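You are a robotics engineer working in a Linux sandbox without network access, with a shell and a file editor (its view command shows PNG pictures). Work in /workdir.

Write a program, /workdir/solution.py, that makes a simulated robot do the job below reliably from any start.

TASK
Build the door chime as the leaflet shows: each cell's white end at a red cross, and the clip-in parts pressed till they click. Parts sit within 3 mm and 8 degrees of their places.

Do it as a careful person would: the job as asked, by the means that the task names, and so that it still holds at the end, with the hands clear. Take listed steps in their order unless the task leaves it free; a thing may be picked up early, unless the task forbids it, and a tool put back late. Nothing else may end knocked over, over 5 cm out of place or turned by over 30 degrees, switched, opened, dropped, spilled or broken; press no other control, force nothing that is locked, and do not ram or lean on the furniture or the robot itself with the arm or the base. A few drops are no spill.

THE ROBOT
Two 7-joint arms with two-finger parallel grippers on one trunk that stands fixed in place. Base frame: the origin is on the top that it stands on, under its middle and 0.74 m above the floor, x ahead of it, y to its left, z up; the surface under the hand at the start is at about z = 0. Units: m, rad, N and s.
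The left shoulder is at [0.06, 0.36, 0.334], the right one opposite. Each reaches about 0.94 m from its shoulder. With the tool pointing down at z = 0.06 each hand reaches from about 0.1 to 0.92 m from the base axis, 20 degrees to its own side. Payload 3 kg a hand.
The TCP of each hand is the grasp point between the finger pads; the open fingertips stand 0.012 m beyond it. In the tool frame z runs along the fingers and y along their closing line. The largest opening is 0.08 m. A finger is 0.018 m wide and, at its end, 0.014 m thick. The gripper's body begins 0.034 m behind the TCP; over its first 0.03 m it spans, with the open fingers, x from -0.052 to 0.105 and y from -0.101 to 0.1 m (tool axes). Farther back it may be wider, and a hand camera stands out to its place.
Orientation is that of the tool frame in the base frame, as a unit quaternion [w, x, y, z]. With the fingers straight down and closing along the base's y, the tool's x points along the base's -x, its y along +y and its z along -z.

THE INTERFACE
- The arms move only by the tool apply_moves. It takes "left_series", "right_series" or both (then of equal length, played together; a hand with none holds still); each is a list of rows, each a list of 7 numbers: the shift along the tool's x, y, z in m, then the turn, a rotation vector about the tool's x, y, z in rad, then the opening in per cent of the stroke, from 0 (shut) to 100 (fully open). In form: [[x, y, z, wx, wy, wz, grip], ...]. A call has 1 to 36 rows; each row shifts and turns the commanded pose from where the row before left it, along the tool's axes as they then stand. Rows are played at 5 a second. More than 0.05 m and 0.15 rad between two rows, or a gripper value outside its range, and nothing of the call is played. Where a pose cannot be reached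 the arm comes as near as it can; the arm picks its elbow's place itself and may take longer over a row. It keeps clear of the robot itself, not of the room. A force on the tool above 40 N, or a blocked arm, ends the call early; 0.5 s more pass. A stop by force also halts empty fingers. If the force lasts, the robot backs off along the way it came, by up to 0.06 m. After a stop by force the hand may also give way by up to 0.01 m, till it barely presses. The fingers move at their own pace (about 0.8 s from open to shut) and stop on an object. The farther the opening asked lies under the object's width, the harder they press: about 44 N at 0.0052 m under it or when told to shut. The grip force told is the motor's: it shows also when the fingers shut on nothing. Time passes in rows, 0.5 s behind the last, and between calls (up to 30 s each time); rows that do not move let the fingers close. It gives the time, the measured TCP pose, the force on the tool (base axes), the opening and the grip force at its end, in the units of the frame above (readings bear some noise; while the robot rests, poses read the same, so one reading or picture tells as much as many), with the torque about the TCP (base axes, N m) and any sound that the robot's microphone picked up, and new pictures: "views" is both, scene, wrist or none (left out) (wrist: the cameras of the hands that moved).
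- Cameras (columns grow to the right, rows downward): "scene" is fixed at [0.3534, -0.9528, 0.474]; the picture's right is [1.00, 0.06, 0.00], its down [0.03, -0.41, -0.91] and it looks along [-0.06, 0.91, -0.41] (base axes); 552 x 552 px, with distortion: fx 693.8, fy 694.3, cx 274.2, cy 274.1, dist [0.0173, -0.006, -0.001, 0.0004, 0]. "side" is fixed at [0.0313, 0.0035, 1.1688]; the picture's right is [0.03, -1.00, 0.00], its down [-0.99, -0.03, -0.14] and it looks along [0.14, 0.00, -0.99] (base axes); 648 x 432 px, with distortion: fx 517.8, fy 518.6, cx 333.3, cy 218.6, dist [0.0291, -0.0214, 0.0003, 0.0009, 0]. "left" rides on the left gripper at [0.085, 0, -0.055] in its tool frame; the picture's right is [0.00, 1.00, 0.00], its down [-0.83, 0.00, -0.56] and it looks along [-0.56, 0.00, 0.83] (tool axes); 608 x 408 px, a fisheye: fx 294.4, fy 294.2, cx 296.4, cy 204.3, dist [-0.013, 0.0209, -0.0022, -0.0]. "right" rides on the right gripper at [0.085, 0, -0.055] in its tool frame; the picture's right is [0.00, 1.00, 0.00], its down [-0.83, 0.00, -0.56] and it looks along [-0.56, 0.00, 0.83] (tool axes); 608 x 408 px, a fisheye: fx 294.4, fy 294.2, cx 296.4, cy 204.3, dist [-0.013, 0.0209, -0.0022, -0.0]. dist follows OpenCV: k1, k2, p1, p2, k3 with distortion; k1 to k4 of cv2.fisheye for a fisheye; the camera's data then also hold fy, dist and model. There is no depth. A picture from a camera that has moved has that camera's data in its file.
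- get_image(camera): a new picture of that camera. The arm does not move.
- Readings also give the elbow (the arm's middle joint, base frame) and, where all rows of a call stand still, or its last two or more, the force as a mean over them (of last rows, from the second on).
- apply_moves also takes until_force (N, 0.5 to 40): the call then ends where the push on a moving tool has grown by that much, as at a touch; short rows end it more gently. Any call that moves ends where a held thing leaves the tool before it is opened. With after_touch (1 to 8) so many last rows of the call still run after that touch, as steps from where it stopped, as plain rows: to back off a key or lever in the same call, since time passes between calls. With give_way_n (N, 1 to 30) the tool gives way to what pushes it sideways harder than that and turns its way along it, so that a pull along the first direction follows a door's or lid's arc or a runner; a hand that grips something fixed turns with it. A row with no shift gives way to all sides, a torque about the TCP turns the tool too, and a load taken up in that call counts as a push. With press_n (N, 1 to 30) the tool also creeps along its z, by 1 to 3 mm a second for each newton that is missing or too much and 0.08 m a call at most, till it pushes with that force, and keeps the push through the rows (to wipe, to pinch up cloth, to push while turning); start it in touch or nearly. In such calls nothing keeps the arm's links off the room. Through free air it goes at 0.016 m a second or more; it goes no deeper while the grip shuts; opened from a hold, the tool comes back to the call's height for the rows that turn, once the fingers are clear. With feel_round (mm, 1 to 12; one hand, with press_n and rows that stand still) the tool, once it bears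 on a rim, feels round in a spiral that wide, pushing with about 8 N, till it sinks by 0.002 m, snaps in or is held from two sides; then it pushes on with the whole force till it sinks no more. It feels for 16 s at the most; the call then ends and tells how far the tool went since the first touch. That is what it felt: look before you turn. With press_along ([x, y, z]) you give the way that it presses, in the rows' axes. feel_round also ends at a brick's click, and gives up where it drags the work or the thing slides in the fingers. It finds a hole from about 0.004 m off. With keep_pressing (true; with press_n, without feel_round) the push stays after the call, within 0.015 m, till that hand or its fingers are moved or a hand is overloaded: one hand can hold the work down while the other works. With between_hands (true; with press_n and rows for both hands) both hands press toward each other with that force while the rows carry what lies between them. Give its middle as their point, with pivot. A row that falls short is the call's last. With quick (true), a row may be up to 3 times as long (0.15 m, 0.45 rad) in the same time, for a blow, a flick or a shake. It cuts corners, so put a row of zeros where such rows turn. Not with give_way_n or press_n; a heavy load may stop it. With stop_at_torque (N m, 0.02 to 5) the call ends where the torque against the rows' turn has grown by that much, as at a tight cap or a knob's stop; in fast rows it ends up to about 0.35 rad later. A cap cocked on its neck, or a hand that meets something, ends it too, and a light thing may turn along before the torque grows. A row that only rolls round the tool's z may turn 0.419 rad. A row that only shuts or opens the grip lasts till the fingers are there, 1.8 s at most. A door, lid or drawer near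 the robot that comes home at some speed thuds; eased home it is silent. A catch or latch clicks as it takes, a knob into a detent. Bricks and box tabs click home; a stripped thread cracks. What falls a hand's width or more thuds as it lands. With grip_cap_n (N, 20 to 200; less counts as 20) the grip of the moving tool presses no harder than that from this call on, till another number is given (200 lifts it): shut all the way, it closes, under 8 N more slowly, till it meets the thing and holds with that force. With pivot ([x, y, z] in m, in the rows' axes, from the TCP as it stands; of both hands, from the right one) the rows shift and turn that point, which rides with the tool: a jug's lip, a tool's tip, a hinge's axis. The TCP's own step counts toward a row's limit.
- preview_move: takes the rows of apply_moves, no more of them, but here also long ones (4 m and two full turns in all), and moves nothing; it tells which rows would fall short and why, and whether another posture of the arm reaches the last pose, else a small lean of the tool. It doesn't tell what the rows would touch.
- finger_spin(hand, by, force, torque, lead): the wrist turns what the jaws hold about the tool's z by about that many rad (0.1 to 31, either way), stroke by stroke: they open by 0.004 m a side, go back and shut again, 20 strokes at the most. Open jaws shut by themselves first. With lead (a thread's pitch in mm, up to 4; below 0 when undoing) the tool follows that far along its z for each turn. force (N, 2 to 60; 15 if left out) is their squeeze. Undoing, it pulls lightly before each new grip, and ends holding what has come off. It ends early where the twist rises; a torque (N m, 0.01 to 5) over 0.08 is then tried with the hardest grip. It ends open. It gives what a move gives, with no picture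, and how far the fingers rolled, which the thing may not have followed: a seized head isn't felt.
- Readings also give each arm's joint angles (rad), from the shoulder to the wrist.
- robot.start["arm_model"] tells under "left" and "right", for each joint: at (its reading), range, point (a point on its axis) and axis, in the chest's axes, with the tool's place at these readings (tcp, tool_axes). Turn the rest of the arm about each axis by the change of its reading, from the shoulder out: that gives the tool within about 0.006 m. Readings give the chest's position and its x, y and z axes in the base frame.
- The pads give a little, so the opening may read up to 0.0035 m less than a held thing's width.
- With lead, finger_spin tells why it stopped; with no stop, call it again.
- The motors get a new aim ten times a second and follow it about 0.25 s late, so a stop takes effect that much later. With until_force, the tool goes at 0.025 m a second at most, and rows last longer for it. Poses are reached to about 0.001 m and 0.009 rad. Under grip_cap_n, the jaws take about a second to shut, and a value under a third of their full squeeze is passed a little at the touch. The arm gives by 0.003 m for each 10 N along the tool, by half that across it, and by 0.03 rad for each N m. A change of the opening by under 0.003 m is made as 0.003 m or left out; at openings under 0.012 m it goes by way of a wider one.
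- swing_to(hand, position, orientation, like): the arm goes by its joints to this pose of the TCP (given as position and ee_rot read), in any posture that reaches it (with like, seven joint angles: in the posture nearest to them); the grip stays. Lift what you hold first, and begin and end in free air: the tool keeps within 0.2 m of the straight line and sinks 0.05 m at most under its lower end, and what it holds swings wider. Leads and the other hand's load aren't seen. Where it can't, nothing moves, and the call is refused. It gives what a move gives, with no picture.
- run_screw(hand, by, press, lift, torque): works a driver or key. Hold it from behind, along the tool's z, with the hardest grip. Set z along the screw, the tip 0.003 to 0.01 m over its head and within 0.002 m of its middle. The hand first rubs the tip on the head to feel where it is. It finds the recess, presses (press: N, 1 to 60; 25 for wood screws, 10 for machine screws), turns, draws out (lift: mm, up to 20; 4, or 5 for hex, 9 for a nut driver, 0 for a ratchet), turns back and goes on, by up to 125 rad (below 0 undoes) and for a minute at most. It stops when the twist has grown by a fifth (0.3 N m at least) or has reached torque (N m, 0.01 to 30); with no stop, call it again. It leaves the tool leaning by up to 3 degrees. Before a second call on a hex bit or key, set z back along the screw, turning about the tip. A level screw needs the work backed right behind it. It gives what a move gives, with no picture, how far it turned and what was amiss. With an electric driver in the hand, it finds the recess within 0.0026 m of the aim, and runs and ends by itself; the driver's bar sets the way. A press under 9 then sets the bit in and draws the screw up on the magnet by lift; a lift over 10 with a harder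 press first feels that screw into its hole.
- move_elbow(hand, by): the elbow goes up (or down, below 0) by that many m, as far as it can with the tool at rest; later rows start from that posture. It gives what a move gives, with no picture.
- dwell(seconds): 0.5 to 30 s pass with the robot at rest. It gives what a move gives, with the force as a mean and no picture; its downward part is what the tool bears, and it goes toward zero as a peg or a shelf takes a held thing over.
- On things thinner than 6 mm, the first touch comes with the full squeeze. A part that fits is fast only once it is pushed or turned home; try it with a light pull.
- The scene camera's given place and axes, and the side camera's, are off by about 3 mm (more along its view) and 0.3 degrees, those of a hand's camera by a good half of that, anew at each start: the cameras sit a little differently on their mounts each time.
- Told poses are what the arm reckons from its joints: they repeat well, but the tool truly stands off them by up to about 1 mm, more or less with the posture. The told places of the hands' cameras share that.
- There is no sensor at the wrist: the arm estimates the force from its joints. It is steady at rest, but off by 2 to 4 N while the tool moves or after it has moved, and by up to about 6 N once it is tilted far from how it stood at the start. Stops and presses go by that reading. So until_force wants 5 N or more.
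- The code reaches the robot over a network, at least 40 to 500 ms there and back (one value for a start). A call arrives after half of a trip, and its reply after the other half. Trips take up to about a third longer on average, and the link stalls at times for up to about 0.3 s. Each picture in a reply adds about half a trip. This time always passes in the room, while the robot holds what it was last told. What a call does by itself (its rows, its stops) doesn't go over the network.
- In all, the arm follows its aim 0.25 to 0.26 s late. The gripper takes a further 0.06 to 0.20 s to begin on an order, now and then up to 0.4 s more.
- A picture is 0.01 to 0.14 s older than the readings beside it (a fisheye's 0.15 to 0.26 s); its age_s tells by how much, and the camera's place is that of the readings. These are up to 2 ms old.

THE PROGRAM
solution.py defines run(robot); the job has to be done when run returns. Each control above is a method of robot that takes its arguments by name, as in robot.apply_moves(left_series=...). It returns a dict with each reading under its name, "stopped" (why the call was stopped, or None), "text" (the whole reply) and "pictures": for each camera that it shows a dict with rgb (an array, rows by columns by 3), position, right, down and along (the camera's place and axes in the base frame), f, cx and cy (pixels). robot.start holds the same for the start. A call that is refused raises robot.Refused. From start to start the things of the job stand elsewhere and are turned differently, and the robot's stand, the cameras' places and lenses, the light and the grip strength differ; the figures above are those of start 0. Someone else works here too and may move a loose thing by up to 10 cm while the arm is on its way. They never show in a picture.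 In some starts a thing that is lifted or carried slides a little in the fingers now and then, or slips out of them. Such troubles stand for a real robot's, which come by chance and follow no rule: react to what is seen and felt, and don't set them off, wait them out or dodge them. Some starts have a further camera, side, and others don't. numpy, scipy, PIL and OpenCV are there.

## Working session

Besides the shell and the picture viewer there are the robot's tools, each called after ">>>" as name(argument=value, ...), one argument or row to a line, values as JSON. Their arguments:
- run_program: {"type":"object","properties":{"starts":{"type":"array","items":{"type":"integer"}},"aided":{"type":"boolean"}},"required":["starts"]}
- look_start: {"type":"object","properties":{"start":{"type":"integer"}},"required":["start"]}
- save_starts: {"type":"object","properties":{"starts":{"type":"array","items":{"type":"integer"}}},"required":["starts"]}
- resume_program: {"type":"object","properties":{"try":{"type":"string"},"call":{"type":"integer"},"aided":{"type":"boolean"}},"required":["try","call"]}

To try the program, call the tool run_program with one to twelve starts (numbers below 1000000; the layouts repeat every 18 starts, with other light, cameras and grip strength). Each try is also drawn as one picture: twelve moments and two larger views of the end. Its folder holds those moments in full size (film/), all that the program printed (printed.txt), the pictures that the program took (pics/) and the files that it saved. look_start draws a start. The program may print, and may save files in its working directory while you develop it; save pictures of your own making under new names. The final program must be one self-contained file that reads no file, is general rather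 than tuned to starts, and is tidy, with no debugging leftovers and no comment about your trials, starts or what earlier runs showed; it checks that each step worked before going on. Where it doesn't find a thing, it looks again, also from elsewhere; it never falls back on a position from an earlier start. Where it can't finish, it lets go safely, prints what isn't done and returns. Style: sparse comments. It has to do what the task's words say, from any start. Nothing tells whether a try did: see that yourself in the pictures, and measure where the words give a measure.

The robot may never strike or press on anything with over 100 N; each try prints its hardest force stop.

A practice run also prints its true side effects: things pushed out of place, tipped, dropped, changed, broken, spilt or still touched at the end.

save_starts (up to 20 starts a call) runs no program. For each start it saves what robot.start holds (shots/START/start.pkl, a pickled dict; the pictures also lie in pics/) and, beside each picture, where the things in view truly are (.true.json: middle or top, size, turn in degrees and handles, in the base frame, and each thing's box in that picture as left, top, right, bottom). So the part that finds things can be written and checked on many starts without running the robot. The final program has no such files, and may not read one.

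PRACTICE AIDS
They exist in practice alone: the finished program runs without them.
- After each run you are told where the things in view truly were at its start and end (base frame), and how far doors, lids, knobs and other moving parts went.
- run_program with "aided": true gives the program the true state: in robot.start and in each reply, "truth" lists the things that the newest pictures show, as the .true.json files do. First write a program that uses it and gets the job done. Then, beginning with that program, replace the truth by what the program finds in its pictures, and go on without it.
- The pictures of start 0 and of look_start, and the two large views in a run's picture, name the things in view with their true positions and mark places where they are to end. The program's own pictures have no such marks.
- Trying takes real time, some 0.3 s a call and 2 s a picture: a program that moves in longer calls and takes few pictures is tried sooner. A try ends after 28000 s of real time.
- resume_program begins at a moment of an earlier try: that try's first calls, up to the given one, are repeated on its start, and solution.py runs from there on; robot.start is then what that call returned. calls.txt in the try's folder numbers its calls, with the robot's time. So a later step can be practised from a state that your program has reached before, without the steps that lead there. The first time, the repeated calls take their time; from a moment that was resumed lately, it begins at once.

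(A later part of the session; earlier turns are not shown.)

```bash
cd /workdir; cat src/b_models.py; cat src/c_view.py; cat dev.py
```

```text
# ---------------------------------------------------------------- shapes of the kit and of the hand (mm)

COLOURS = {
    "unknown": (128, 128, 128), "wood": (170, 130, 80), "mat": (45, 80, 60), "white": (215, 210, 195),
    "floor": (85, 85, 95), "red": (175, 45, 22), "green": (35, 125, 55), "yellow": (215, 170, 25),
    "blue": (25, 70, 165), "grey": (72, 74, 84), "black": (32, 27, 28), "copper": (175, 75, 18),
    "brass": (165, 112, 15), "steel": (135, 125, 115),
}
PAINTS = list(COLOURS)
UNKNOWN = 0
TONES = np.log(np.array(list(COLOURS.values())) + 14.0)
TONES -= 0.55 * TONES.mean(1, keepdims=True)
CAMERA = frame((0.085, 0, -0.055), rot(-34.3 * DEG * EY) @ rot(90 * DEG * EZ))
TABLE = Shape([block(about(2000), about(2000), (-20, 0), "wood")])


def hand_shape(opening):
    half = opening / 2 / MM
    prisms = [block(about(27), about(104), (-110, -32), "unknown")]
    for side in (1, -1):
        prisms.append(block(about(10), (side * (half - 0.5), side * (half + 15)), (-6.5, 13.5), "unknown"))
        prisms.append(Prism([(side * (half + y), z) for y, z in ((2, -5), (16, 2), (29, -24), (29, -34), (8, -34))], 0, about(12), "unknown"))
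    return Shape(prisms)


# ---------------------------------------------------------------- pictures

class View:
    """One picture from a hand's fisheye camera."""

    def __init__(self, picture, opening, mount):
        self.image = picture["rgb"].astype(np.float32)
        self.focal = np.array([picture["f"], picture["fy"]])
        self.centre = np.array([picture["cx"], picture["cy"]])
        self.dist = np.array(picture["dist"], float)
        axes = Rotation.from_matrix(np.c_[picture["right"], picture["down"], picture["along"]]).as_matrix()
        self.tool = frame(picture["position"], axes) @ inverse(CAMERA)
        self.opening, self.mount = opening, mount

    @property
    def pose(self):
        return self.tool @ self.mount

    def bend(self, angle):
        return angle * np.polyval(np.r_[self.dist[::-1], 1], angle ** 2)

    def project(self, points):
        local = apply(inverse(self.pose), points)
        radius = np.linalg.norm(local[..., :2], axis=-1) + 1e-12
        scale = self.bend(np.arctan2(radius, local[..., 2])) / radius
        return self.centre + self.focal * local[..., :2] * scale[..., None]

    def rays(self, pixels):
        flat = (pixels - self.centre) / self.focal
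        radius = np.linalg.norm(flat, axis=-1) + 1e-12
        angle = radius.copy()
        for _ in range(4):
            angle -= self.bend(angle) - radius
        return np.concatenate([flat * (np.sin(angle) / radius)[..., None], np.cos(angle)[..., None]], -1) @ self.pose[:3, :3].T

    def covers(self, pixels, border=3):
        size = np.array(self.image.shape[1::-1])
        return (np.all((pixels > border) & (pixels < size - 1 - border), -1)
                & (np.linalg.norm((pixels - self.centre) / self.focal, axis=-1) < 1.0))

    def sample(self, pixels, image=None):
        grid = pixels.astype(np.float32).reshape(len(pixels), -1, 2)
        colours = cv2.remap(self.image if image is None else image, grid, None, cv2.INTER_CUBIC, borderMode=cv2.BORDER_REPLICATE)
        return colours.reshape(*pixels.shape[:-1], -1)

    def render(self, rays, scene):
        """Depth, paint, surface normal and index in the scene of what each ray meets; the scene lists (shape, pose)."""
        origin = self.pose[:3, 3]
        depth = np.full(len(rays), np.inf)
        paint, normal, owner = np.zeros(len(rays), int), np.zeros((len(rays), 3)), np.full(len(rays), -1)
        for index, (shape, pose) in enumerate(scene):
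            reach, face = shape.cast(apply(inverse(pose), origin), rays @ pose[:3, :3])
            nearer = reach < depth
            face = face[nearer]
            depth[nearer], paint[nearer], owner[nearer] = reach[nearer], shape.paint[face], index
            normal[nearer] = shape.planes[face, :3] @ pose[:3, :3].T * ~shape.curved[face, None]
        return depth, paint, normal, owner


def tone(colours):
    """Log colour with the brightness played down, so that shade counts less than paint."""
    logs = np.log(np.maximum(colours, 0) + 14)
    return logs - 0.55 * logs.mean(-1, keepdims=True)


class Outline:
    """The edges of a shape that a view should show, and where the picture has them."""

    def __init__(self, view, shape, pose, others, folds=True, spacing=4.0):
        self.view = view
        origin = view.pose[:3, 3]
        pixel = np.linalg.norm(apply(pose, shape.middle) - origin) / view.focal[0]
        points, runs = shape.edge_points(spacing * pixel)
        keep = view.covers(view.project(apply(pose, points)), 6)
        points, runs = points[keep], runs[keep]
        rays = apply(pose, points) - origin
        across = unit(np.cross(runs @ pose[:3, :3].T, rays))
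        scene = [(shape, pose), (hand_shape(view.opening), view.tool)] + others
        sides = [view.render(unit(rays + across * side * 2e-5), scene) for side in (1, -1)]
        (depth_a, paint_a, normal_a, owner_a), (depth_b, paint_b, normal_b, owner_b) = sides
        keep = np.abs(np.minimum(depth_a, depth_b) - np.linalg.norm(rays, axis=1)) < 1.2 * MM
        keep &= np.where(depth_a < depth_b, owner_a, owner_b) == 0
        fold = paint_a == paint_b
        shade = np.where(fold & (owner_a == owner_b), normal_a[:, 2] - normal_b[:, 2], 0)
        contrast = TONES[paint_a] - TONES[paint_b] + (folds * 0.2 * shade * (np.abs(shade) > 0.7))[:, None]
        keep &= (np.linalg.norm(contrast, axis=1) > 0.1) & (paint_a != UNKNOWN) & (paint_b != UNKNOWN)
        self.points, self.fold, self.contrast = points[keep], fold[keep], unit(contrast[keep])
        self.paints = np.c_[paint_a, paint_b][keep]
        here = apply(pose, self.points)
        run = unit(view.project(here + runs[keep] @ pose[:3, :3].T * 1e-4) - view.project(here))
        self.normals = run[:, ::-1] * [1, -1]
        self.normals *= np.sign(np.sum(self.normals * (view.project(here + across[keep] * 1e-4) - view.project(here)), 1))[:, None]

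    def search(self, pose, reach):
        """Looks along each normal, up to reach pixels, for the strongest step of the expected kind."""
        start = self.view.project(apply(pose, self.points))
        self.found, self.strength = start, np.zeros(len(start))
        if not len(start):
            return
        offsets = np.arange(-reach - 1.5, reach + 1.6, 0.5)
        line = start[:, None] + self.normals[:, None] * offsets[:, None]
        run = self.normals[:, None, ::-1] * [1, -1]
        colours = sum(self.view.sample(line + run * side) for side in (-1, 0, 1)) / 3
        offsets = offsets[2:-2]
        change = tone(colours[:, 4:]) - tone(colours[:, :-4])
        likeness = np.clip(np.einsum("nkc,nc->nk", unit(change), self.contrast) * 2, 0, 1)
        slope = np.linalg.norm(colours[:, 4:] - colours[:, :-4], axis=2)
        middle = slope[:, 1:-1]
        peak = (middle >= slope[:, :-2]) & (middle > slope[:, 2:])
        worth = peak * np.sqrt(middle * np.linalg.norm(change, axis=2)[:, 1:-1]) * likeness[:, 1:-1]
        best = np.argmax(worth * np.exp(-0.5 * (offsets[1:-1] / reach) ** 2), 1)
        rows = np.arange(len(best))
        before, top, after = (slope[rows, best + k] for k in range(3))
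        offset = offsets[best + 1] + 0.25 * (after - before) / np.maximum(2 * top - before - after, 1e-6) * (worth[rows, best] > 0)
        self.found = start + self.normals * offset[:, None]
        self.strength = np.clip((worth[rows, best] - 0.4) / 1.6, 0, 1) * np.where(self.fold, 0.5, 1)

    def misfit(self, pose):
        return np.sum((self.view.project(apply(pose, self.points)) - self.found) * self.normals, 1)


def robust_step(misfits, count, weights, scale, pull, sigma):
    """One Gauss-Newton step for misfits(step) in pixels; pull +- sigma is what the step should be otherwise."""
    now = misfits(np.zeros(count))
    slopes = np.stack([(misfits(step) - now) / 1e-5 for step in np.eye(count) * 1e-5], 1)
    step = np.zeros(count)
    for _ in range(4):
        weight = weights / (1 + ((now + slopes @ step) / scale) ** 2) ** 2 / scale ** 2
        normal = slopes.T @ (slopes * weight[:, None]) + np.diag(sigma ** -2.0)
        step = np.linalg.solve(normal, pull / sigma ** 2 - slopes.T @ (weight * now))
    return step


def fit(views, shape, pose, others, sigma, reaches=(6, 3, 2), axes=np.eye(3), folds=True):
    """Refines a pose on the pictures' edges. sigma: how far it may shift along and turn about the given axes.

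    Returns the pose, and the share of the expected edges that the pictures show."""
    start, basis, sigma = pose, np.kron(np.eye(2), axes), np.array(sigma, float)
    for reach in reaches:
        outlines = [Outline(view, shape, pose, others, folds) for view in views]
        for _ in range(2):
            for outline in outlines:
                outline.search(pose, reach)
            weights = np.concatenate([outline.strength for outline in outlines])
            if len(weights) < 8:
                return pose, 0.0

            def misfits(step):
                return np.concatenate([outline.misfit(nudged(pose, basis @ step)) for outline in outlines])
            pull = basis.T @ step_between(pose, start)
            pose = nudged(pose, basis @ robust_step(misfits, 6, weights, reach / 2, pull, sigma))
    plain = ~np.concatenate([outline.fold for outline in outlines])
    shown = (np.abs(misfits(np.zeros(6))) < 1) * np.minimum(2 * weights, 1)
    return pose, float(shown[plain].sum() / max(plain.sum(), 8))
import glob,os,pickle,sys
_g={}
def load_src(parts='abcdefgh'):
    code=''.join(open(f).read() for f in sorted(glob.glob('/workdir/src/*.py')) if os.path.basename(f)[0] in parts)
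    open('/tmp/S.py','w').write(code)
    sys.path.insert(0,'/tmp'); sys.dont_write_bytecode=True
    import S; return S
S=load_src()
globals().update({k:v for k,v in vars(S).items() if not k.startswith('__')})
def pic(f):
    d=pickle.load(open(f,'rb')); return list(d['pictures'].values())[0]
def save(f,im): cv2.imwrite(f,np.ascontiguousarray(np.clip(im,0,255).astype(np.uint8)[...,::-1]))
def draw(view,items,k=3,centre=None,size=(200,150),gamma=0.8,raw=False):
    """items: (outline,pose)"""
    if centre is None: x0,y0,size=0,0,view.image.shape[1::-1]
    else: x0,y0=int(centre[0]-size[0]/2),int(centre[1]-size[1]/2)
    M=np.array([[k,0,-x0*k+(k-1)/2],[0,k,-y0*k+(k-1)/2]],float)
    im=cv2.warpAffine(view.image,M,(int(size[0]*k),int(size[1]*k)),flags=cv2.INTER_CUBIC)
    im=(255*(np.clip(im,0,255)/255)**gamma).astype(np.uint8)
    for o,pose in items:
        p=view.project(apply(pose,o.points))@M[:,:2].T+M[:,2]
        ok=np.ones(len(p),bool) if raw else (np.abs(o.misfit(pose))<1)&(o.strength>0.2)
        for q,g in zip(p,ok): cv2.circle(im,(int(q[0]*16),int(q[1]*16)),14,(0,255,255) if g else (255,0,255),-1,cv2.LINE_AA,4)
    return im
def grid(ims,n):
    ims=list(ims)
    while len(ims)%n: ims.append(ims[0]*0)
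    return np.vstack([np.hstack(ims[i:i+n]) for i in range(0,len(ims),n)])
np.set_printoptions(precision=2,suppress=True,linewidth=160)
```

```bash
cd /workdir; cat m_plate3.py m_parts.py lib0.py truth.py kin0.py
```

```text
from ba import *
D=dict(top=6,hw=120,hh=92,play=0.4,wall=2.6,rim=5.5,ch=1.6,fl=0.8,c1=-79,c2=-27,t=19,cell=83,cv=21,rv=77,mv=50,m1=46.9,m2=55.2,cl=30,crim=9,cch=1.5,cwall=2.6,ca=25.4,cb=13.4,px=15,arm=7,aw=1.8,
 s1=88.5,s2=103.5,sh=24,sw=3,sl=5,pw=7,pl=4,ph=33,gw=4,gl=2.5,gh=41,tabh=23,tabw=5,tabu=26.5,bot=2)
def plate(d):
    g=type('g',(),d); P=[]
    c=8; arc=[(g.hw-c+c*np.cos(a),g.hh-c+c*np.sin(a)) for a in np.radians([0,30,60,90])]
    P.append(Prism(arc+[(-x,y) for x,y in arc[::-1]]+[(-x,-y) for x,y in arc]+[(x,-y) for x,y in arc[::-1]],2,(g.bot,g.top),'white'))
    P.append(block(about(142),about(107),(0,g.bot),'mat',traced=False))
    def pocket(u,v,a,b,rim,ch,wall,floor=True):
        z=g.top
        for s in (1,-1):
            prof=[(0,0),(wall,0),(wall,rim),(ch,rim),(0,rim-ch*0.99)]
            P.append(Prism([(v+s*(b+x),z+y) for x,y in prof],0,about(a+wall,u),'white'))
            P.append(Prism([(z+y,u+s*(a+x)) for x,y in prof],1,about(b+wall,v),'white'))
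        if floor: P.append(block(about(a,u),about(b,v),(z,z+g.fl),'floor'))
    def pk(u,v,a,b): pocket(u,v,a+g.play,b+g.play,g.rim,g.ch,g.wall)
    pk(g.c1,0,12,g.cl);pk(g.c2,0,12,g.cl);pk(g.t,0,7,24);pk(0,g.rv,31,10);pk(0,-g.rv,42,10)
    for s in (1,-1):
        pk(s*g.m1,g.mv,8,9);pk(s*g.m2,-g.mv,8,9);pocket(g.cell,s*g.cv,g.ca,g.cb,g.crim,g.cch,g.cwall,False)
        P.append(block(about(g.arm,g.cell+s*g.px),about(g.aw,s*g.cv),(g.top,g.top+.05),'red'))
        P.append(block(about(g.aw,g.cell+s*g.px),about(g.arm,s*g.cv),(g.top,g.top+.05),'red'))
        P.append(block(about(6,g.cell-s*g.px),about(g.aw,s*g.cv),(g.top,g.top+.05),'black'))
        P.append(block(about(g.sw,s*g.s1),about(g.sl,g.mv),(g.top,g.sh),'white'));P.append(block(about(g.sw,s*g.s2),about(g.sl,-g.mv),(g.top,g.sh),'white'))
        for t in (1,-1): P.append(block(about(0.5,g.cell+t*g.tabu),about(g.tabw,s*g.cv),(g.top+g.crim-1,g.tabh),'steel'))
    P.append(block(about(g.pw,g.cell),about(g.pl),(g.top,g.ph),'white'));P.append(block(about(g.gw,g.cell),about(g.gl),(g.ph,g.gh),'white'))
    return Shape(P)
if __name__=='__main__':
  fs=sorted(glob.glob('runs/006_start3/p*plate.pkl'))+sorted(glob.glob('runs/006_start3/p*low.pkl'))
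  views=[View(pic(f),0.08,nudged(CAMERA,np.array([-.0012,0,.0015,0,-.003,0]))) for f in fs]
  T=frame((0.345,0.02,0),rot(-90*DEG*EZ)); oth=[(TABLE,np.eye(4))]
  _,poses=pickle.load(open('plate_fit.pkl','rb'))
  free=[k for k in D if k not in('hw','top')]
  D,poses=bundle(plate,D,free,views,poses,oth,reaches=(3,3,2,2,1.5),folds=True,dsig=0.5)
  for v,P in zip(views,poses):
    m=inverse(v.tool)@T@inverse(P)@v.pose
    print(step_between(CAMERA,m)*[1e3,1e3,1e3,57.3,57.3,57.3])
  sh=plate(D); ims=[]
  for i,c,s in ((13,(260,130),(230,170)),(14,(240,220),(230,170)),(15,(300,220),(230,170)),(12,(300,190),(230,170))):
    o=Outline(views[i],sh,poses[i],oth); o.search(poses[i],2); ims.append(draw(views[i],[(o,poses[i])],4,c,s))
  save('v/a.png',grid(ims,2))
  pickle.dump((D,poses),open('plate_fit3.pkl','wb'))
from ba import *
oth=[(TABLE,np.eye(4))]
MR=nudged(CAMERA,np.array([-.0019,0.0002,.0003,.0015,-.0008,.0017]))
def V(pat,m=MR): return [View(pic(f),0.08,m) for p in pat.split() for f in sorted(glob.glob(p))]
def G(d): return type('g',(),d)
def coil(d):
    g=G(d); return Shape([block(about(12),about(g.bl),(0,g.bh),'black'),block(about(g.cw),(g.ci,g.co),(g.bh,33),'black'),block(about(g.cw),(-g.co,-g.ci),(g.bh,33),'black'),
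      rod(1,(g.z,0),g.r,about(g.ci),'copper'),rod(1,(g.z,0),g.pr,about(g.pl),'steel',sides=10)])
def term(d):
    g=G(d); return Shape([block(about(g.w),about(24),(0,g.h),'green')]+[rod(2,(0,y*g.p),g.r,(g.h,22),'steel',sides=10) for y in(-1,0,1)])
def mount(d):
    g=G(d); return Shape([block(about(g.a),about(g.b),(0,g.f),'red')]+[Prism([(s*g.s,g.f),(s*g.b,g.f),(s*g.b,g.h),(s*(g.s+g.c),g.h),(s*g.s,g.h-g.c)],0,about(g.a),'red') for s in(1,-1)])
def res(d):
    g=G(d); return Shape([block(about(g.l),about(g.w),(0,g.h),'grey'),rod(1,(g.z,0),g.r,about(g.w+.05),'black')])
def strap(d):
    g=G(d); return Shape([block(about(g.w),(s*g.b,s*32),(0,12),'yellow') for s in(1,-1)]+[block((s*g.a,s*g.w),about(g.b),(0,12),'yellow') for s in(1,-1)]+[block(about(g.a),about(g.b),(11,11.9),'black')])
def cell(d):
    g=G(d); return Shape([rod(0,(0,13),g.r,(g.e0,g.m),'blue',sides=24),rod(0,(0,13),g.r,(g.m,g.e1),'white',sides=24),rod(0,(0,13),3.5,(g.e1,g.e1+1),'steel',sides=8,traced=False)])
def lying(c,yaw,axes,mid): # truth pose guess
    R=rot(yaw*DEG*EZ)@axes; return frame(np.array(c)-R@np.array(mid)*MM,R)
ims=[]
def job(name,build,D,views,c,axes,mid,k=3,size=(160,130)):
    sh=build(D); best=[]
    cs=c if isinstance(c,list) else [c]*len(views)
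    poses=[]
    for v,(cc,yaw) in zip(views,cs):
        tr=[fit([v],sh,lying(cc,yaw+y,axes,mid),oth,[.003,.003,.001,.003,.003,.05],reaches=(8,4,2)) for y in (0,90,180,270)]
        i=np.argmax([q for _,q in tr]); poses.append(tr[i][0]); print(name,i*90,np.round([q for _,q in tr],2),(apply(tr[i][0],np.array(mid)*MM)-cc)*1e3)
    D,poses=bundle(build,D,list(D),views,poses,oth,reaches=(3,3,2,2),dsig=1,psig=(.002,.002,.0007,.002,.002,.02))
    sh=build(D)
    for v,P in list(zip(views,poses))[:4]:
        o=Outline(v,sh,P,oth); o.search(P,2); ims.append(draw(v,[(o,P)],k,v.project(apply(P,sh.middle)),size))
XUP=rot(-90*DEG*EY); YUP=rot(90*DEG*EX); I=np.eye(3)
c1=((0.379,-0.423,0.012),-95);c2=((0.295,-0.282,0.012),150)
job('coil',coil,dict(bl=30,bh=7,cw=11,ci=24,co=27,z=22,r=10,pr=2.5,pl=42),V('runs/003_start3/p022*.pkl runs/003_start3/p023*.pkl runs/003_start3/p024*.pkl runs/003_start3/p020*.pkl'),[c1,c1,c2,c2],XUP,(0,0,16.5))
job('term',term,dict(w=7,h=20,p=15,r=3.7),V('runs/006_start3/p*term.pkl'),((0.376,-0.36,0.007),-102),XUP,(0,0,11))
job('mount',mount,dict(a=8,b=9,f=12,s=2,c=2,h=23),V('runs/006_start3/p*mount.pkl',CAMERA),((0.491,0.181,0.008),109),XUP,(0,0,11.5))
job('res',res,dict(l=31,w=10,h=34,z=22,r=7),V('runs/006_start3/p*sres.pkl',CAMERA),((0.387,0.312,0.01),122),YUP,(0,0,17))
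job('strap',strap,dict(w=9,a=4.4,b=2.9),V('runs/006_start3/p*strap.pkl'),((0.309,-0.184,0.006),-89),I,(0,0,6))
job('cell',cell,dict(r=13,e0=-25,m=12,e1=24),V('runs/006_start3/p*cell.pkl'),((0.472,-0.197,0.017),180),I,(0,0,13))
ims=ims[:4]+ims[4:8:3]+ims[8:12:3]+ims[12:16:3]+ims[16:17]+ims[18:22:3]
save('v/a.png',grid(ims[:12],4))
import numpy as np, cv2, pickle
from scipy.spatial.transform import Rotation as Rot
def quat2R(q): return Rot.from_quat([q[1],q[2],q[3],q[0]]).as_matrix()
def R2quat(R):
    x,y,z,w=Rot.from_matrix(R).as_quat(); return [float(w),float(x),float(y),float(z)]
def rv(v): return Rot.from_rotvec(v).as_matrix()
def Rz(a): return rv([0,0,a])
def Ry(a): return rv([0,a,0])
def Rx(a): return rv([a,0,0])
DOWN=np.diag([-1.,1,-1])
CAM=np.array([0.085,0,-0.055])
class B:
    def __init__(s,robot):
        s.r=robot; s.last=robot.start; s.grip={'left':100,'right':100}; s.n=0
    def pose(s,h): return np.array(s.last[h+'_position']),quat2R(s.last[h+'_ee_rot'])
    def rows(s,p,R,p1,R1,g,step=0.045,turn=0.14):
        w=Rot.from_matrix(R.T@R1).as_rotvec()
        n=max(1,int(np.ceil(max(np.linalg.norm(p1-p)/step,np.linalg.norm(w)/turn))))
        out=[]
        for i in range(n):
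            Ri=R@rv(w*i/n)
            out.append([*map(float,Ri.T@(p1-p)/n),*map(float,w/n),g])
        return out
    def move(s,h,p1,R1=None,g=None,step=0.045,turn=0.14,**kw):
        p,R=s.pose(h)
        if R1 is None: R1=R
        if g is not None: s.grip[h]=g
        rows=s.rows(p,R,np.array(p1,float),R1,s.grip[h],step,turn)
        for i in range(0,len(rows),36):
            s.last=s.r.apply_moves(**{h+'_series':rows[i:i+36]},**kw)
            if s.last['stopped']: break
        p,R=s.pose(h)
        print('move',h,np.round(p1,4),'err mm',np.round((p-p1)*1000,1),'deg',np.round(np.degrees(Rot.from_matrix(R@R1.T).as_rotvec()),2),'F',s.last[h+'_ft_force'],'w',s.last[h+'_width'],'q',s.last[h+'_joint angles'],s.last['stopped'],'t',s.last['clock'])
        return s.last
    def camto(s,h,c,R,**kw):
        return s.move(h,np.array(c)-R@CAM,R,**kw)
    def pic(s,h,name=''):
        r=s.r.get_image(camera=h)
        pickle.dump(r,open(f'p{s.n:03d}_{name}.pkl','wb')); s.n+=1
        return r
import json,glob
def things(s):
    out={}
    for f in glob.glob(f'shots/{s}/pics/*.true.json'):
        for t in json.load(open(f))['things']:
            out[(t['name'],tuple(t['centre']))]=t
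    return sorted(out.values(),key=lambda t:t['name'])
if __name__=='__main__':
    from collections import defaultdict
    D=defaultdict(list)
    for s in range(18):
        for t in things(s): D[t['name']].append((s,t))
    for n,l in D.items():
        print(n,set(tuple(t['size']) for s,t in l),set((t['tilt'],tuple(t['foot_top_z'])) for s,t in l), len(l))
        print('   ',' '.join(f"{s}:({t['centre'][0]:.2f},{t['centre'][1]:.2f},{t['yaw']:.0f})" for s,t in l))
import numpy as np, pickle,glob
from lib0 import *
A=[0,0,0,0.0825,-0.0825,0,0.088]; D=[0.334,0,0.316,0,0.384,0,0]; AL=np.array([0,-1,1,1,-1,1,1])*np.pi/2
def fk(q,side,tl=0.207):
    T=np.eye(4); T[:3,3]=[0.06,0.36*side,0]
    for a,d,al,t in zip(A,D,AL,q):
        M=np.eye(4); M[:3,:3]=Rx(al)@Rz(t); M[:3,3]=[a,-np.sin(al)*d,np.cos(al)*d]; T=T@M
    return T[:3,3]+T[:3,2]*tl,T[:3,:3]
import re
for l in open('runs/003_start3/printed.txt'):
    m=re.match(r'move (\w+) \[(.*?)\] err mm \[(.*?)\].* q (\[.*?\])',l)
    if not m: continue
    side=1 if m[1]=='left' else -1
    p=np.array(m[2].split(),float)+np.array(m[3].split(),float)/1000; r=np.array(eval(m[4]))
    s=-side
    q=[s*r[0],r[1],s*r[2],-r[3],s*r[4],np.pi-r[5],s*r[6]]
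    P,R=fk(q,side); print(m[1],np.round((P-p)*1000,1),np.round(R[:,0],2),np.round(R[:,2],2))
```

View /workdir/start0/pics/000_scene.png

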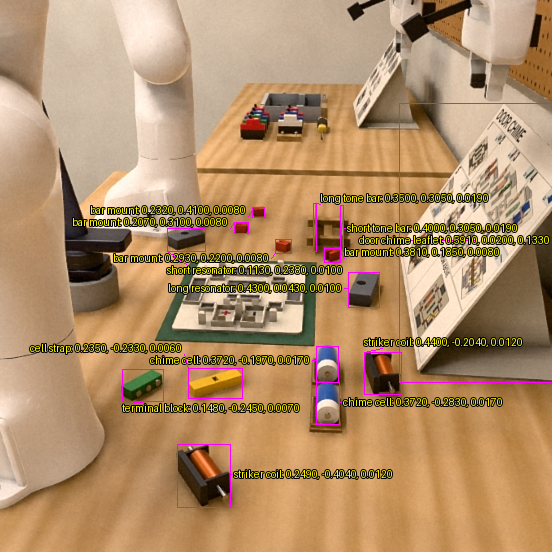

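```bash
cd /workdir; ls runs/006_start3 runs/003_start3 | head -150; cat shots/3/pics/000_scene.true.json | head -80; cat solution.py | tail -35
```

```text
runs/003_start3:
calls.txt
film
film.png
p000_all.pkl
p001_leaf.pkl
p002_leaf.pkl
p003_leaf.pkl
p004_leaf.pkl
p005_leaf.pkl
p006_leaf.pkl
p007_leaf.pkl
p008_leaf.pkl
p009_leaf.pkl
p010_leaf.pkl
p011_leaf.pkl
p012_leaf.pkl
p013_plate.pkl
p014_plate.pkl
p015_plate.pkl
p016_plate.pkl
p017_plate.pkl
p018_plate.pkl
p019_plate.pkl
p020_part.pkl
p021_part.pkl
p022_part.pkl
p023_part.pkl
p024_part.pkl
p025_part.pkl
p026_part.pkl
p027_part.pkl
p028_part.pkl
p029_part.pkl
p030_part.pkl
pics
printed.txt
solution.py

runs/006_start3:
calls.txt
film
film.png
p000_plate.pkl
p001_plate.pkl
p002_plate.pkl
p003_plate.pkl
p004_plate.pkl
p005_plate.pkl
p006_plate.pkl
p007_plate.pkl
p008_plate.pkl
p009_plate.pkl
p010_plate.pkl
p011_plate.pkl
p012_plate.pkl
p013_low.pkl
p014_low.pkl
p015_low.pkl
p016_strap.pkl
p017_strap.pkl
p018_cell.pkl
p019_cell.pkl
p020_cell.pkl
p021_cell.pkl
p022_term.pkl
p023_term.pkl
p024_term.pkl
p025_term.pkl
p026_coil.pkl
p027_coil.pkl
p028_coil.pkl
p029_coil.pkl
p030_sres.pkl
p031_sres.pkl
p032_sres.pkl
p033_sres.pkl
p034_rack.pkl
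p035_rack.pkl
p036_rack.pkl
p037_rack.pkl
p038_mount.pkl
p039_mount.pkl
p040_mount.pkl
p041_mount.pkl
p042_lres.pkl
p043_lres.pkl
p044_lres.pkl
p045_lres.pkl
p046_post.pkl
p047_post.pkl
p048_post.pkl
pics
printed.txt
solution.py
{"time_s": 0.0, "things": [{"name": "long tone bar", "centre": [0.45, 0.305, 0.019], "size": [0.2, 0.003, 0.026], "yaw": -90.0, "tilt": 0, "foot_top_z": [0.006, 0.032], "box": [311, 218, 325, 262]}, {"name": "short tone bar", "centre": [0.5, 0.305, 0.019], "size": [0.17, 0.003, 0.026], "yaw": -90.0, "tilt": 0, "foot_top_z": [0.006, 0.032], "box": [336, 220, 351, 259]}, {"name": "chime cell", "centre": [0.472, -0.197, 0.017], "size": [0.026, 0.026, 0.05], "yaw": 180.0, "tilt": 90, "foot_top_z": [0.002, 0.031], "box": [367, 342, 395, 377]}, {"name": "chime cell", "centre": [0.472, -0.283, 0.017], "size": [0.026, 0.026, 0.05], "yaw": 180.0, "tilt": 90, "foot_top_z": [0.002, 0.031], "box": [380, 375, 413, 416]}, {"name": "bar mount", "centre": [0.127, 0.261, 0.008], "size": [0.016, 0.018, 0.023], "yaw": -29.0, "tilt": 90, "foot_top_z": [0.0, 0.016], "box": [137, 247, 153, 259]}, {"name": "bar mount", "centre": [0.491, 0.091, 0.008], "size": [0.016, 0.018, 0.023], "yaw": -169.0, "tilt": 90, "foot_top_z": [0.0, 0.016], "box": [348, 276, 365, 290]}, {"name": "bar mount", "centre": [0.253, 0.226, 0.008], "size": [0.016, 0.018, 0.023], "yaw": 150.0, "tilt": 90, "foot_top_z": [0.0, 0.016], "box": [205, 252, 221, 265]}, {"name": "bar mount", "centre": [0.491, 0.181, 0.008], "size": [0.016, 0.018, 0.023], "yaw": 109.0, "tilt": 90, "foot_top_z": [0.0, 0.016], "box": [341, 258, 356, 272]}, {"name": "long resonator", "centre": [0.516, 0.013, 0.01], "size": [0.084, 0.02, 0.034], "yaw": 173.0, "tilt": 90, "foot_top_z": [0.0, 0.02], "box": [353, 289, 411, 311]}, {"name":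 "short resonator", "centre": [0.387, 0.312, 0.01], "size": [0.062, 0.02, 0.034], "yaw": 122.0, "tilt": 90, "foot_top_z": [0.0, 0.02], "box": [269, 233, 301, 253]}, {"name": "striker coil", "centre": [0.379, -0.423, 0.012], "size": [0.024, 0.084, 0.033], "yaw": -95.0, "tilt": 90, "foot_top_z": [0.0, 0.024], "box": [281, 460, 376, 508]}, {"name": "striker coil", "centre": [0.295, -0.282, 0.012], "size": [0.024, 0.084, 0.033], "yaw": 150.0, "tilt": 90, "foot_top_z": [0.0, 0.024], "box": [210, 380, 262, 430]}, {"name": "terminal block", "centre": [0.376, -0.36, 0.007], "size": [0.014, 0.048, 0.022], "yaw": -102.0, "tilt": 90, "foot_top_z": [0.0, 0.014], "box": [292, 433, 342, 460]}, {"name": "cell strap", "centre": [0.309, -0.184, 0.006], "size": [0.018, 0.064, 0.012], "yaw": -89.0, "tilt": 0, "foot_top_z": [0.0, 0.012], "box": [221, 357, 274, 374]}, {"name": "door chime leaflet", "centre": [0.696, 0.052, 0.133], "size": [0.42, 0.193, 0.265], "yaw": -90.0, "tilt": 0, "foot_top_z": [0.0, 0.265], "box": [398, 109, 555, 355]}, {"name": "chime back plate", "centre": [0.345, 0.02, 0.022], "size": [0.24, 0.184, 0.041], "yaw": -90.0, "tilt": 0, "foot_top_z": [0.002, 0.043], "box": [205, 267, 340, 339]}]}def run(robot):
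    b=B(robot)
    def look(h,t,yaw,pitch,d,name):
        R=Rz(np.radians(yaw))@Ry(np.radians(pitch))@DOWN
        a=R@np.array([-0.563,0,0.826]); c=np.array(t)-a*d; p=c-R@CAM
        p0,R0=b.pose(h)
        if p0[2]<0.1 and Rot.from_matrix(R@R0.T).magnitude()>0.6: b.move(h,[p0[0],p0[1],0.11]); b.move(h,[p[0],p[1],max(p[2],0.11)],R)
        b.move(h,p,R); robot.dwell(seconds=0.5); b.pic(h,name)
    b.move('left',[0.45,0.45,0.3],DOWN)
    h='right'
    b.move(h,[0.40,-0.05,0.25],DOWN)
    for yaw in (-60,0,60,120):
        look(h,[0.345,0.02,0.006],yaw,20,0.23,'plate')
    for yaw in (120,90,0):
      for t in ([0.345,0.09,0.006],[0.345,0.02,0.006],[0.345,-0.06,0.006]):
        look(h,t,yaw,15,0.15,'plate')
    # low views
    b.move(h,[0.345,0.02,0.1],DOWN)
    b.move(h,[0.33,0.05,0.036],Ry(np.radians(-10))@DOWN); b.pic(h,'low')
    b.move(h,[0.33,0.05,0.1],DOWN)
    b.move(h,[0.35,-0.064,0.08],Ry(np.radians(-25))@DOWN,g=100); b.move(h,[0.33,-0.064,0.062]); b.pic(h,'low')
    b.move(h,[0.345,-0.064,0.1],DOWN)
    b.move(h,[0.345,-0.064,0.1],Rz(np.radians(90))@Ry(np.radians(-25))@DOWN); b.move(h,[0.345,-0.09,0.06]); b.pic(h,'low')
    b.move(h,[0.345,-0.064,0.15],DOWN)
    for name,t in [('strap',[0.309,-0.184,0.006]),('cell',[0.472,-0.197,0.017]),('term',[0.376,-0.36,0.007]),('coil',[0.379,-0.423,0.012])]:
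        for yaw,pitch,d in [(0,25,0.135),(0,-10,0.15),(80,25,0.135),(80,-10,0.15)] if name!='strap' else [(0,25,0.135),(80,25,0.135)]:
            look(h,t,yaw,pitch,d,name)
    b.move(h,[0.45,-0.4,0.25],DOWN)
    h='left'
    for name,t in [('sres',[0.387,0.312,0.01]),('rack',[0.475,0.305,0.02]),('mount',[0.491,0.181,0.008]),('lres',[0.516,0.013,0.01])]:
        for yaw,pitch,d in [(0,25,0.145),(0,0,0.15),(-80,25,0.145),(-80,0,0.15)]:
            look(h,t,yaw,pitch,d,name)
    b.move(h,[0.4,0.1,0.3],DOWN)
    for p in ([0.3,0.1,0.3],[0.3,0.0,0.4],[0.35,0.2,0.2]):
        b.move(h,p,Ry(np.radians(55))@DOWN); b.pic(h,'post')
```

```bash
cd /workdir; cat ba.py; cat > t1.py <<'E'
from dev import *
fs=['p034_rack','p035_rack','p036_rack','p037_rack','p018_cell','p020_cell','p046_post','p047_post','p048_post']
save('v/a.png',grid([pic(f'runs/006_start3/{f}.pkl')['rgb'] for f in fs],3))
E
python t1.py
```

```text
from dev import *
def edges(sh): return np.vstack([p.edges for p in sh.prisms if p.traced])
def locate(sh,pts):
    E=edges(sh); r=E[:,1]-E[:,0]; L2=(r*r).sum(1)+1e-18
    t=np.einsum('nec,ec->ne',pts[:,None]-E[:,0],r)/L2
    d=np.linalg.norm(pts[:,None]-E[:,0]-np.clip(t,0,1)[...,None]*r,axis=2)
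    i=d.argmin(1); return i,t[np.arange(len(i)),i]
def bundle(build,D,free,views,poses,others,reaches=(4,3,2,2,1.5),folds=True,shared=None,psig=(.003,.003,.003,.01,.01,.01),dsig=3):
    D=dict(D); poses=list(poses); P0=list(poses); D0=dict(D)
    grp=shared or list(range(len(views))); G=max(grp)+1
    for reach in reaches:
        sh=build(D); E0=edges(sh); dE=[(edges(build({**D,k:D[k]+0.01}))-E0)/0.01 for k in free]
        rows=[];res=[];W=[]
        for vi,v in enumerate(views):
            g=grp[vi]; T=poses[g]
            o=Outline(v,sh,T,others,folds,spacing=3); o.search(T,reach)
            i,t=locate(sh,o.points); r=o.misfit(T); J=np.zeros((len(r),len(free)+6*G)); p0=o.points
            for k,de in enumerate(dE):
                o.points=p0+(de[i,0]*(1-t[:,None])+de[i,1]*t[:,None])*0.01; J[:,k]=(o.misfit(T)-r)/0.01
            o.points=p0
            for k in range(6): J[:,len(free)+6*g+k]=(o.misfit(nudged(T,np.eye(6)[k]*1e-5))-r)/1e-5
            rows.append(J);res.append(r);W.append(o.strength)
        J=np.vstack(rows);r=np.concatenate(res);W=np.concatenate(W)
        sig=np.r_[[dsig]*len(free),np.tile(psig,G)]; pull=np.r_[[D0[k]-D[k] for k in free],np.concatenate([step_between(a,b) for a,b in zip(poses,P0)])]
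        x=np.zeros(J.shape[1])
        for _ in range(6):
            w=W/(1+((r+J@x)/(reach/2))**2)**2
            H=J.T@(J*w[:,None])+np.diag(sig**-2.); x=np.linalg.solve(H,pull/sig**2-J.T@(w*r))
        for k,n in enumerate(free): D[n]+=x[k]
        poses=[nudged(T,x[len(free)+6*g:][:6]) for g,T in enumerate(poses)]
        rms=np.sqrt((w*(r+J@x)**2).sum()/w.sum())
    print('rms',round(rms,3),{k:round(float(D[k]),2) for k in free})
    return D,poses
```

View /workdir/v/a.png

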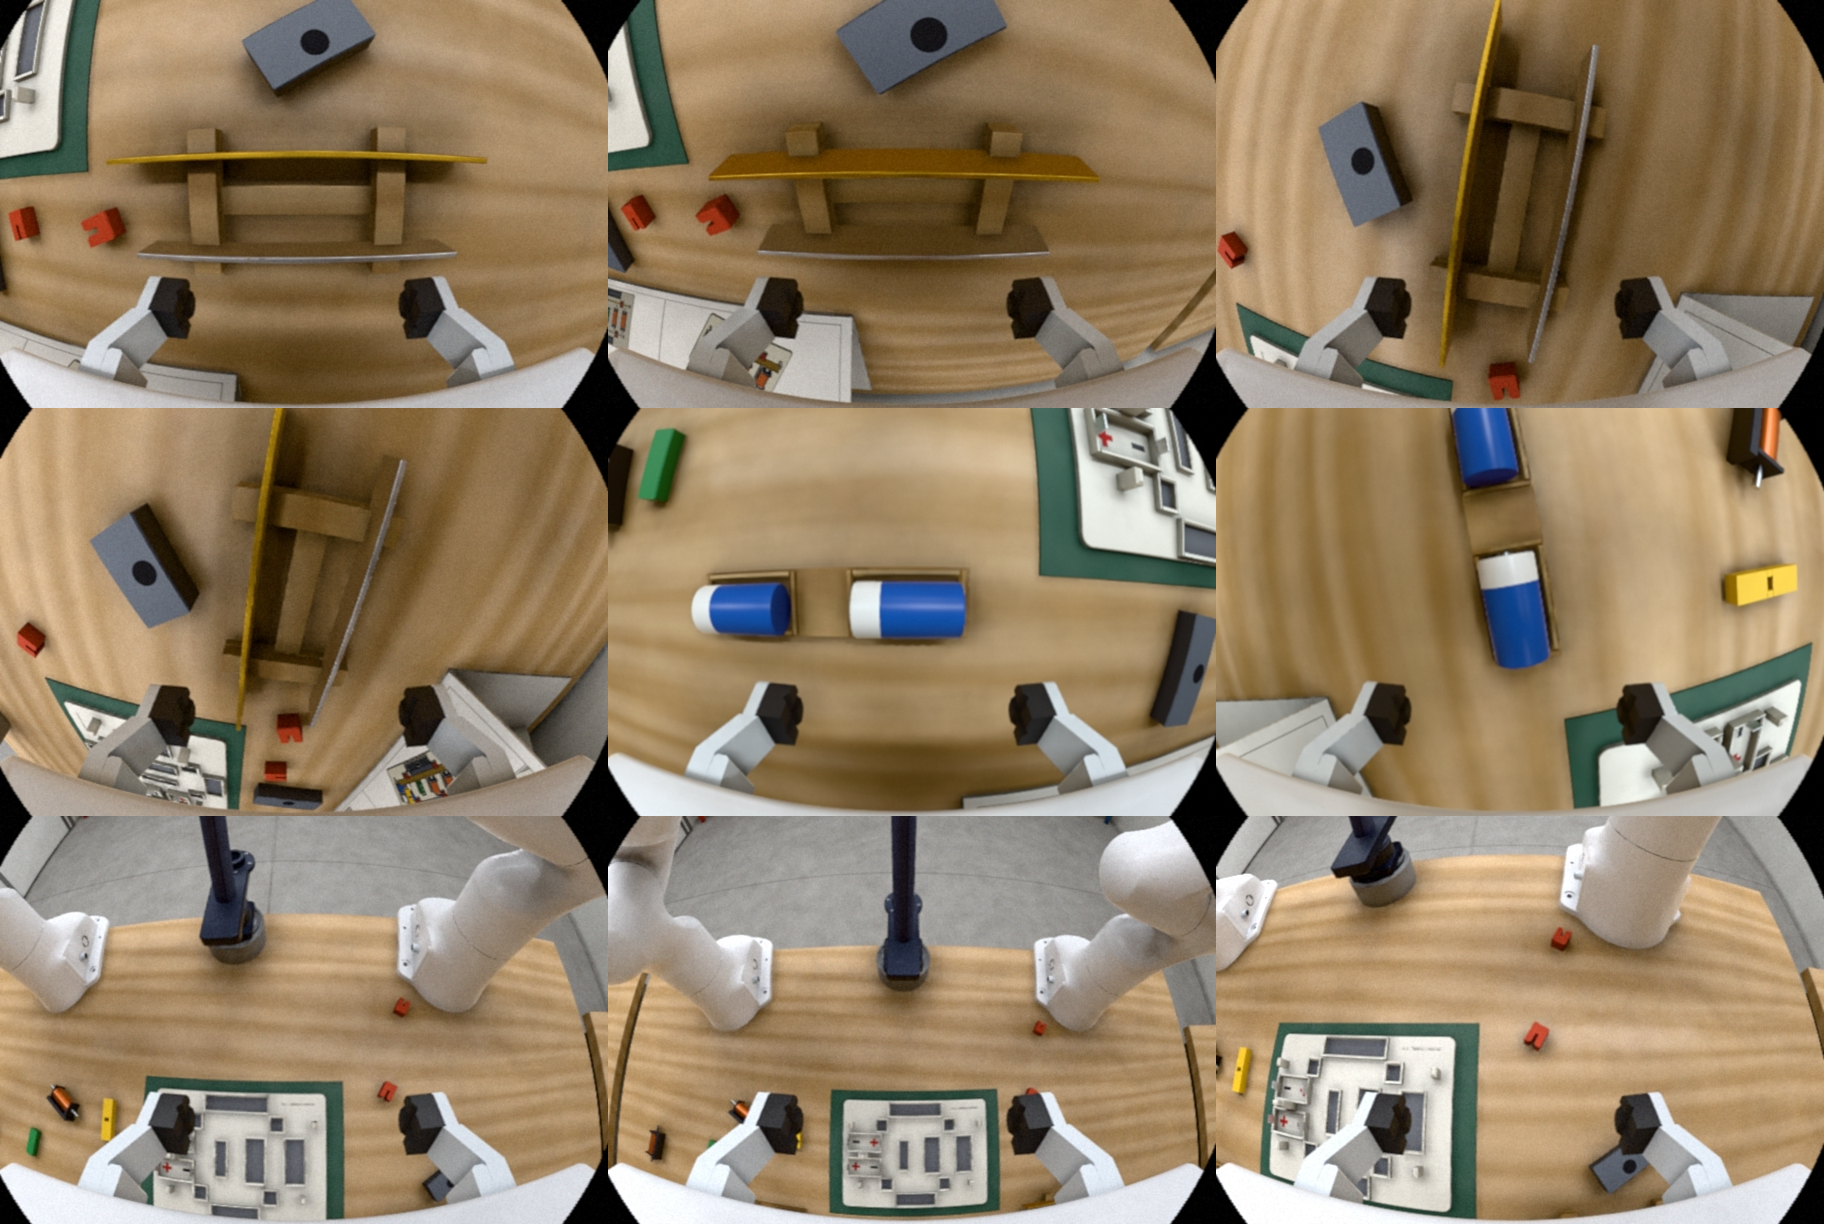

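```bash
cd /workdir; cat > src/d_arm.py <<'E'


# ---------------------------------------------------------------- the arms' kinematics

LINKS = [frame((length, -np.sin(twist) * offset, np.cos(twist) * offset), rot(twist * EX)) for length, offset, twist in zip(
    (0, 0, 0, 0.0825, -0.0825, 0, 0.088), (0.334, 0, 0.316, 0, 0.384, 0, 0), np.array([0, -1, 1, 1, -1, 1, 1]) * np.pi / 2)]
FLANGE = frame((0, 0, 0.207), rot(np.pi * EZ))
ZERO = np.array([0, 0, 0, 0, 0, np.pi, 0])
DOWN = np.diag([-1.0, 1.0, -1.0])


def spun(angles):
    """Turns about z, as poses."""
    poses = np.zeros(np.shape(angles) + (4, 4)) + np.eye(4)
    poses[..., 0, 0] = poses[..., 1, 1] = np.cos(angles)
    poses[..., 1, 0], poses[..., 0, 1] = np.sin(angles), -np.sin(angles)
    return poses


class Chain:
    """One arm's joints. Angles are those of the link table; readings() gives them as the robot counts them."""

    def __init__(self, side, model):
        mirror = 1 if side == "right" else -1
        self.base = frame((0.06, -0.36 * mirror, 0))
        self.signs = np.array([mirror, 1, mirror, -1, mirror, -1, mirror])
        self.low, self.high = np.sort(self.angles(np.array([joint["range"] for joint in model["joints"]]).T), 0)

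    def angles(self, readings):
        return ZERO + self.signs * np.asarray(readings)

    def readings(self, angles):
        return ((angles - ZERO) * self.signs).tolist()

    def links(self, angles):
        """The poses of the seven links and of the tool."""
        pose, poses, turns = self.base, [], spun(angles)
        for joint, link in enumerate(LINKS):
            pose = pose @ link @ turns[..., joint, :, :]
            poses.append(pose)
        return np.stack(poses + [pose @ FLANGE], -3)

    def slack(self, angles):
        return np.minimum(angles - self.low, self.high - angles).min(-1)

    def postures(self, tool, count=72):
        """All postures that reach a pose of the tool, sampled over the last joint."""
        q7 = np.tile(np.linspace(self.low[6], self.high[6], count), 2)
        wrist = inverse(self.base) @ tool @ inverse(FLANGE) @ spun(-q7) @ inverse(LINKS[6])
        back = np.einsum("nij,ni->nj", wrist[:, :3, :3], LINKS[0][:3, 3] - wrist[:, :3, 3])
        upper, fore = np.hypot(0.316, 0.0825), np.hypot(0.384, 0.0825)
        with np.errstate(invalid="ignore"):
            inner = np.arccos((upper ** 2 + fore ** 2 - np.sum(back ** 2, 1)) / (2 * upper * fore))
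            q4 = inner - np.pi - np.arctan2(0.0825, 0.316) - np.arctan2(0.0825, 0.384)
            forearm = LINKS[2] @ LINKS[3] @ spun(q4) @ LINKS[4]
            shoulder = -np.einsum("nij,ni->nj", forearm[:, :3, :3], forearm[:, :3, 3])
            q6 = np.arctan2(back[:, 0], back[:, 1]) + np.repeat([1, -1], count) * np.arccos(shoulder[:, 2] / np.hypot(*back.T[:2]))
        q6 = (q6 - self.low[5]) % (2 * np.pi) + self.low[5]
        seen = np.einsum("nij,nj->ni", (LINKS[5] @ spun(q6))[:, :3, :3], back) * shoulder[:, :1]
        q5 = -np.arctan2(seen[:, 1], seen[:, 0])
        rest = LINKS[3] @ spun(q4) @ LINKS[4] @ spun(q5) @ LINKS[5] @ spun(q6)
        axes = wrist[:, :3, :3] @ rest[:, :3, :3].transpose(0, 2, 1)
        angles = np.vstack([np.c_[np.arctan2(way * axes[:, 1, 2], way * axes[:, 0, 2]), way * np.arccos(np.clip(axes[:, 2, 2], -1, 1)),
                                  np.arctan2(way * axes[:, 2, 1], -way * axes[:, 2, 0]), q4, q5, q6, q7] for way in (1, -1)])
        return angles[self.slack(angles) > 0]

    def follow(self, angles, tool):
        """The nearest postures that reach a pose close by."""
        for _ in range(3):
            poses = self.links(angles)
            here, axes = poses[:, 7], poses[:, :7, :3, 2]
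            slopes = np.concatenate([np.cross(axes, here[:, None, :3, 3] - poses[:, :7, :3, 3]), axes], 2)
            miss = np.c_[tool[:3, 3] - here[:, :3, 3], 0.5 * np.cross(here[:, :3, :3], tool[:3, :3], axis=1).sum(2)]
            pull = np.linalg.solve(slopes.transpose(0, 2, 1) @ slopes + 1e-4 * np.eye(6), miss[..., None])
            angles = angles + (slopes @ pull)[..., 0]
        return angles
E
python - <<'E'
import pickle
s=pickle.load(open('/workdir/shots/3/start.pkl','rb')); print(s.keys()); print(s['arm_model'])
E
```

```text
dict_keys(['stopped', 'text', 'clock', 'left_position', 'left_ee_rot', 'left_ft_force', 'left_ft_torque', 'left_width', 'left_grip_force', 'left_joint angles', 'left_elbow', 'right_position', 'right_ee_rot', 'right_ft_force', 'right_ft_torque', 'right_width', 'right_grip_force', 'right_joint angles', 'right_elbow', 'chest position', 'chest axes', 'pictures', 'arm_model'])
{'left': {'at': [0.07086, -0.06109, 0.03718, 2.36649, 0.00279, 0.83479, 0.10629], 'range': [[-2.86234, 2.86234], [-1.72788, 1.72788], [-2.86234, 2.86234], [0.10472, 3.03687], [-2.86234, 2.86234], [-0.57596, 3.12414], [-3.64774, 2.07694]], 'point': [[0.06, 0.36, 0.0], [0.06, 0.36, 0.0], [0.0408, 0.3614, 0.3154], [0.1226, 0.3525, 0.3205], [0.4609, 0.3163, 0.1243], [0.4609, 0.3163, 0.1243], [0.5486, 0.307, 0.0174]], 'axis': [[0.0, 0.0, -1.0], [0.0708, 0.9975, 0.0], [0.0609, -0.0043, -0.9981], [0.1077, 0.9942, 0.0023], [-0.7379, 0.0784, 0.6704], [0.1059, 0.9944, 0.0002], [-0.0014, 0.0, 1.0]], 'slides': [False, False, False, False, False, False, False], 'tcp': [0.5487, 0.307, -0.0826], 'tool_axes': [[-1.0, -0.0002, -0.0014], [-0.0002, 1.0, 0.0], [0.0014, 0.0, -1.0]]}, 'right': {'at': [0.25412, -0.01012, 0.08046, 2.05827, -0.00105, 1.0945, 0.33528], 'range': [[-2.86234, 2.86234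], [-1.72788, 1.72788], [-2.86234, 2.86234], [0.10472, 3.03687], [-2.86234, 2.86234], [-0.57596, 3.12414], [-3.64774, 2.07694]], 'point': [[0.06, -0.36, 0.0], [0.06, -0.36, 0.0], [0.0569, -0.3608, 0.316], [0.1348, -0.3337, 0.3169], [0.4928, -0.2094, 0.2137], [0.4928, -0.2094, 0.2137], [0.5759, -0.1807, 0.1067]], 'axis': [[0.0, 0.0, 1.0], [-0.2513, 0.9679, 0.0], [-0.0098, -0.0026, 0.9999], [-0.3282, 0.9446, -0.0008], [0.8392, 0.2912, -0.4594], [-0.3287, 0.9444, -0.0018], [-0.0003, -0.002, -1.0]], 'slides': [False, False, False, False, False, False, False], 'tcp': [0.5759, -0.1809, 0.0067], 'tool_axes': [[-1.0, 0.0004, 0.0003], [0.0004, 1.0, -0.002], [-0.0003, -0.002, -1.0]]}}
```

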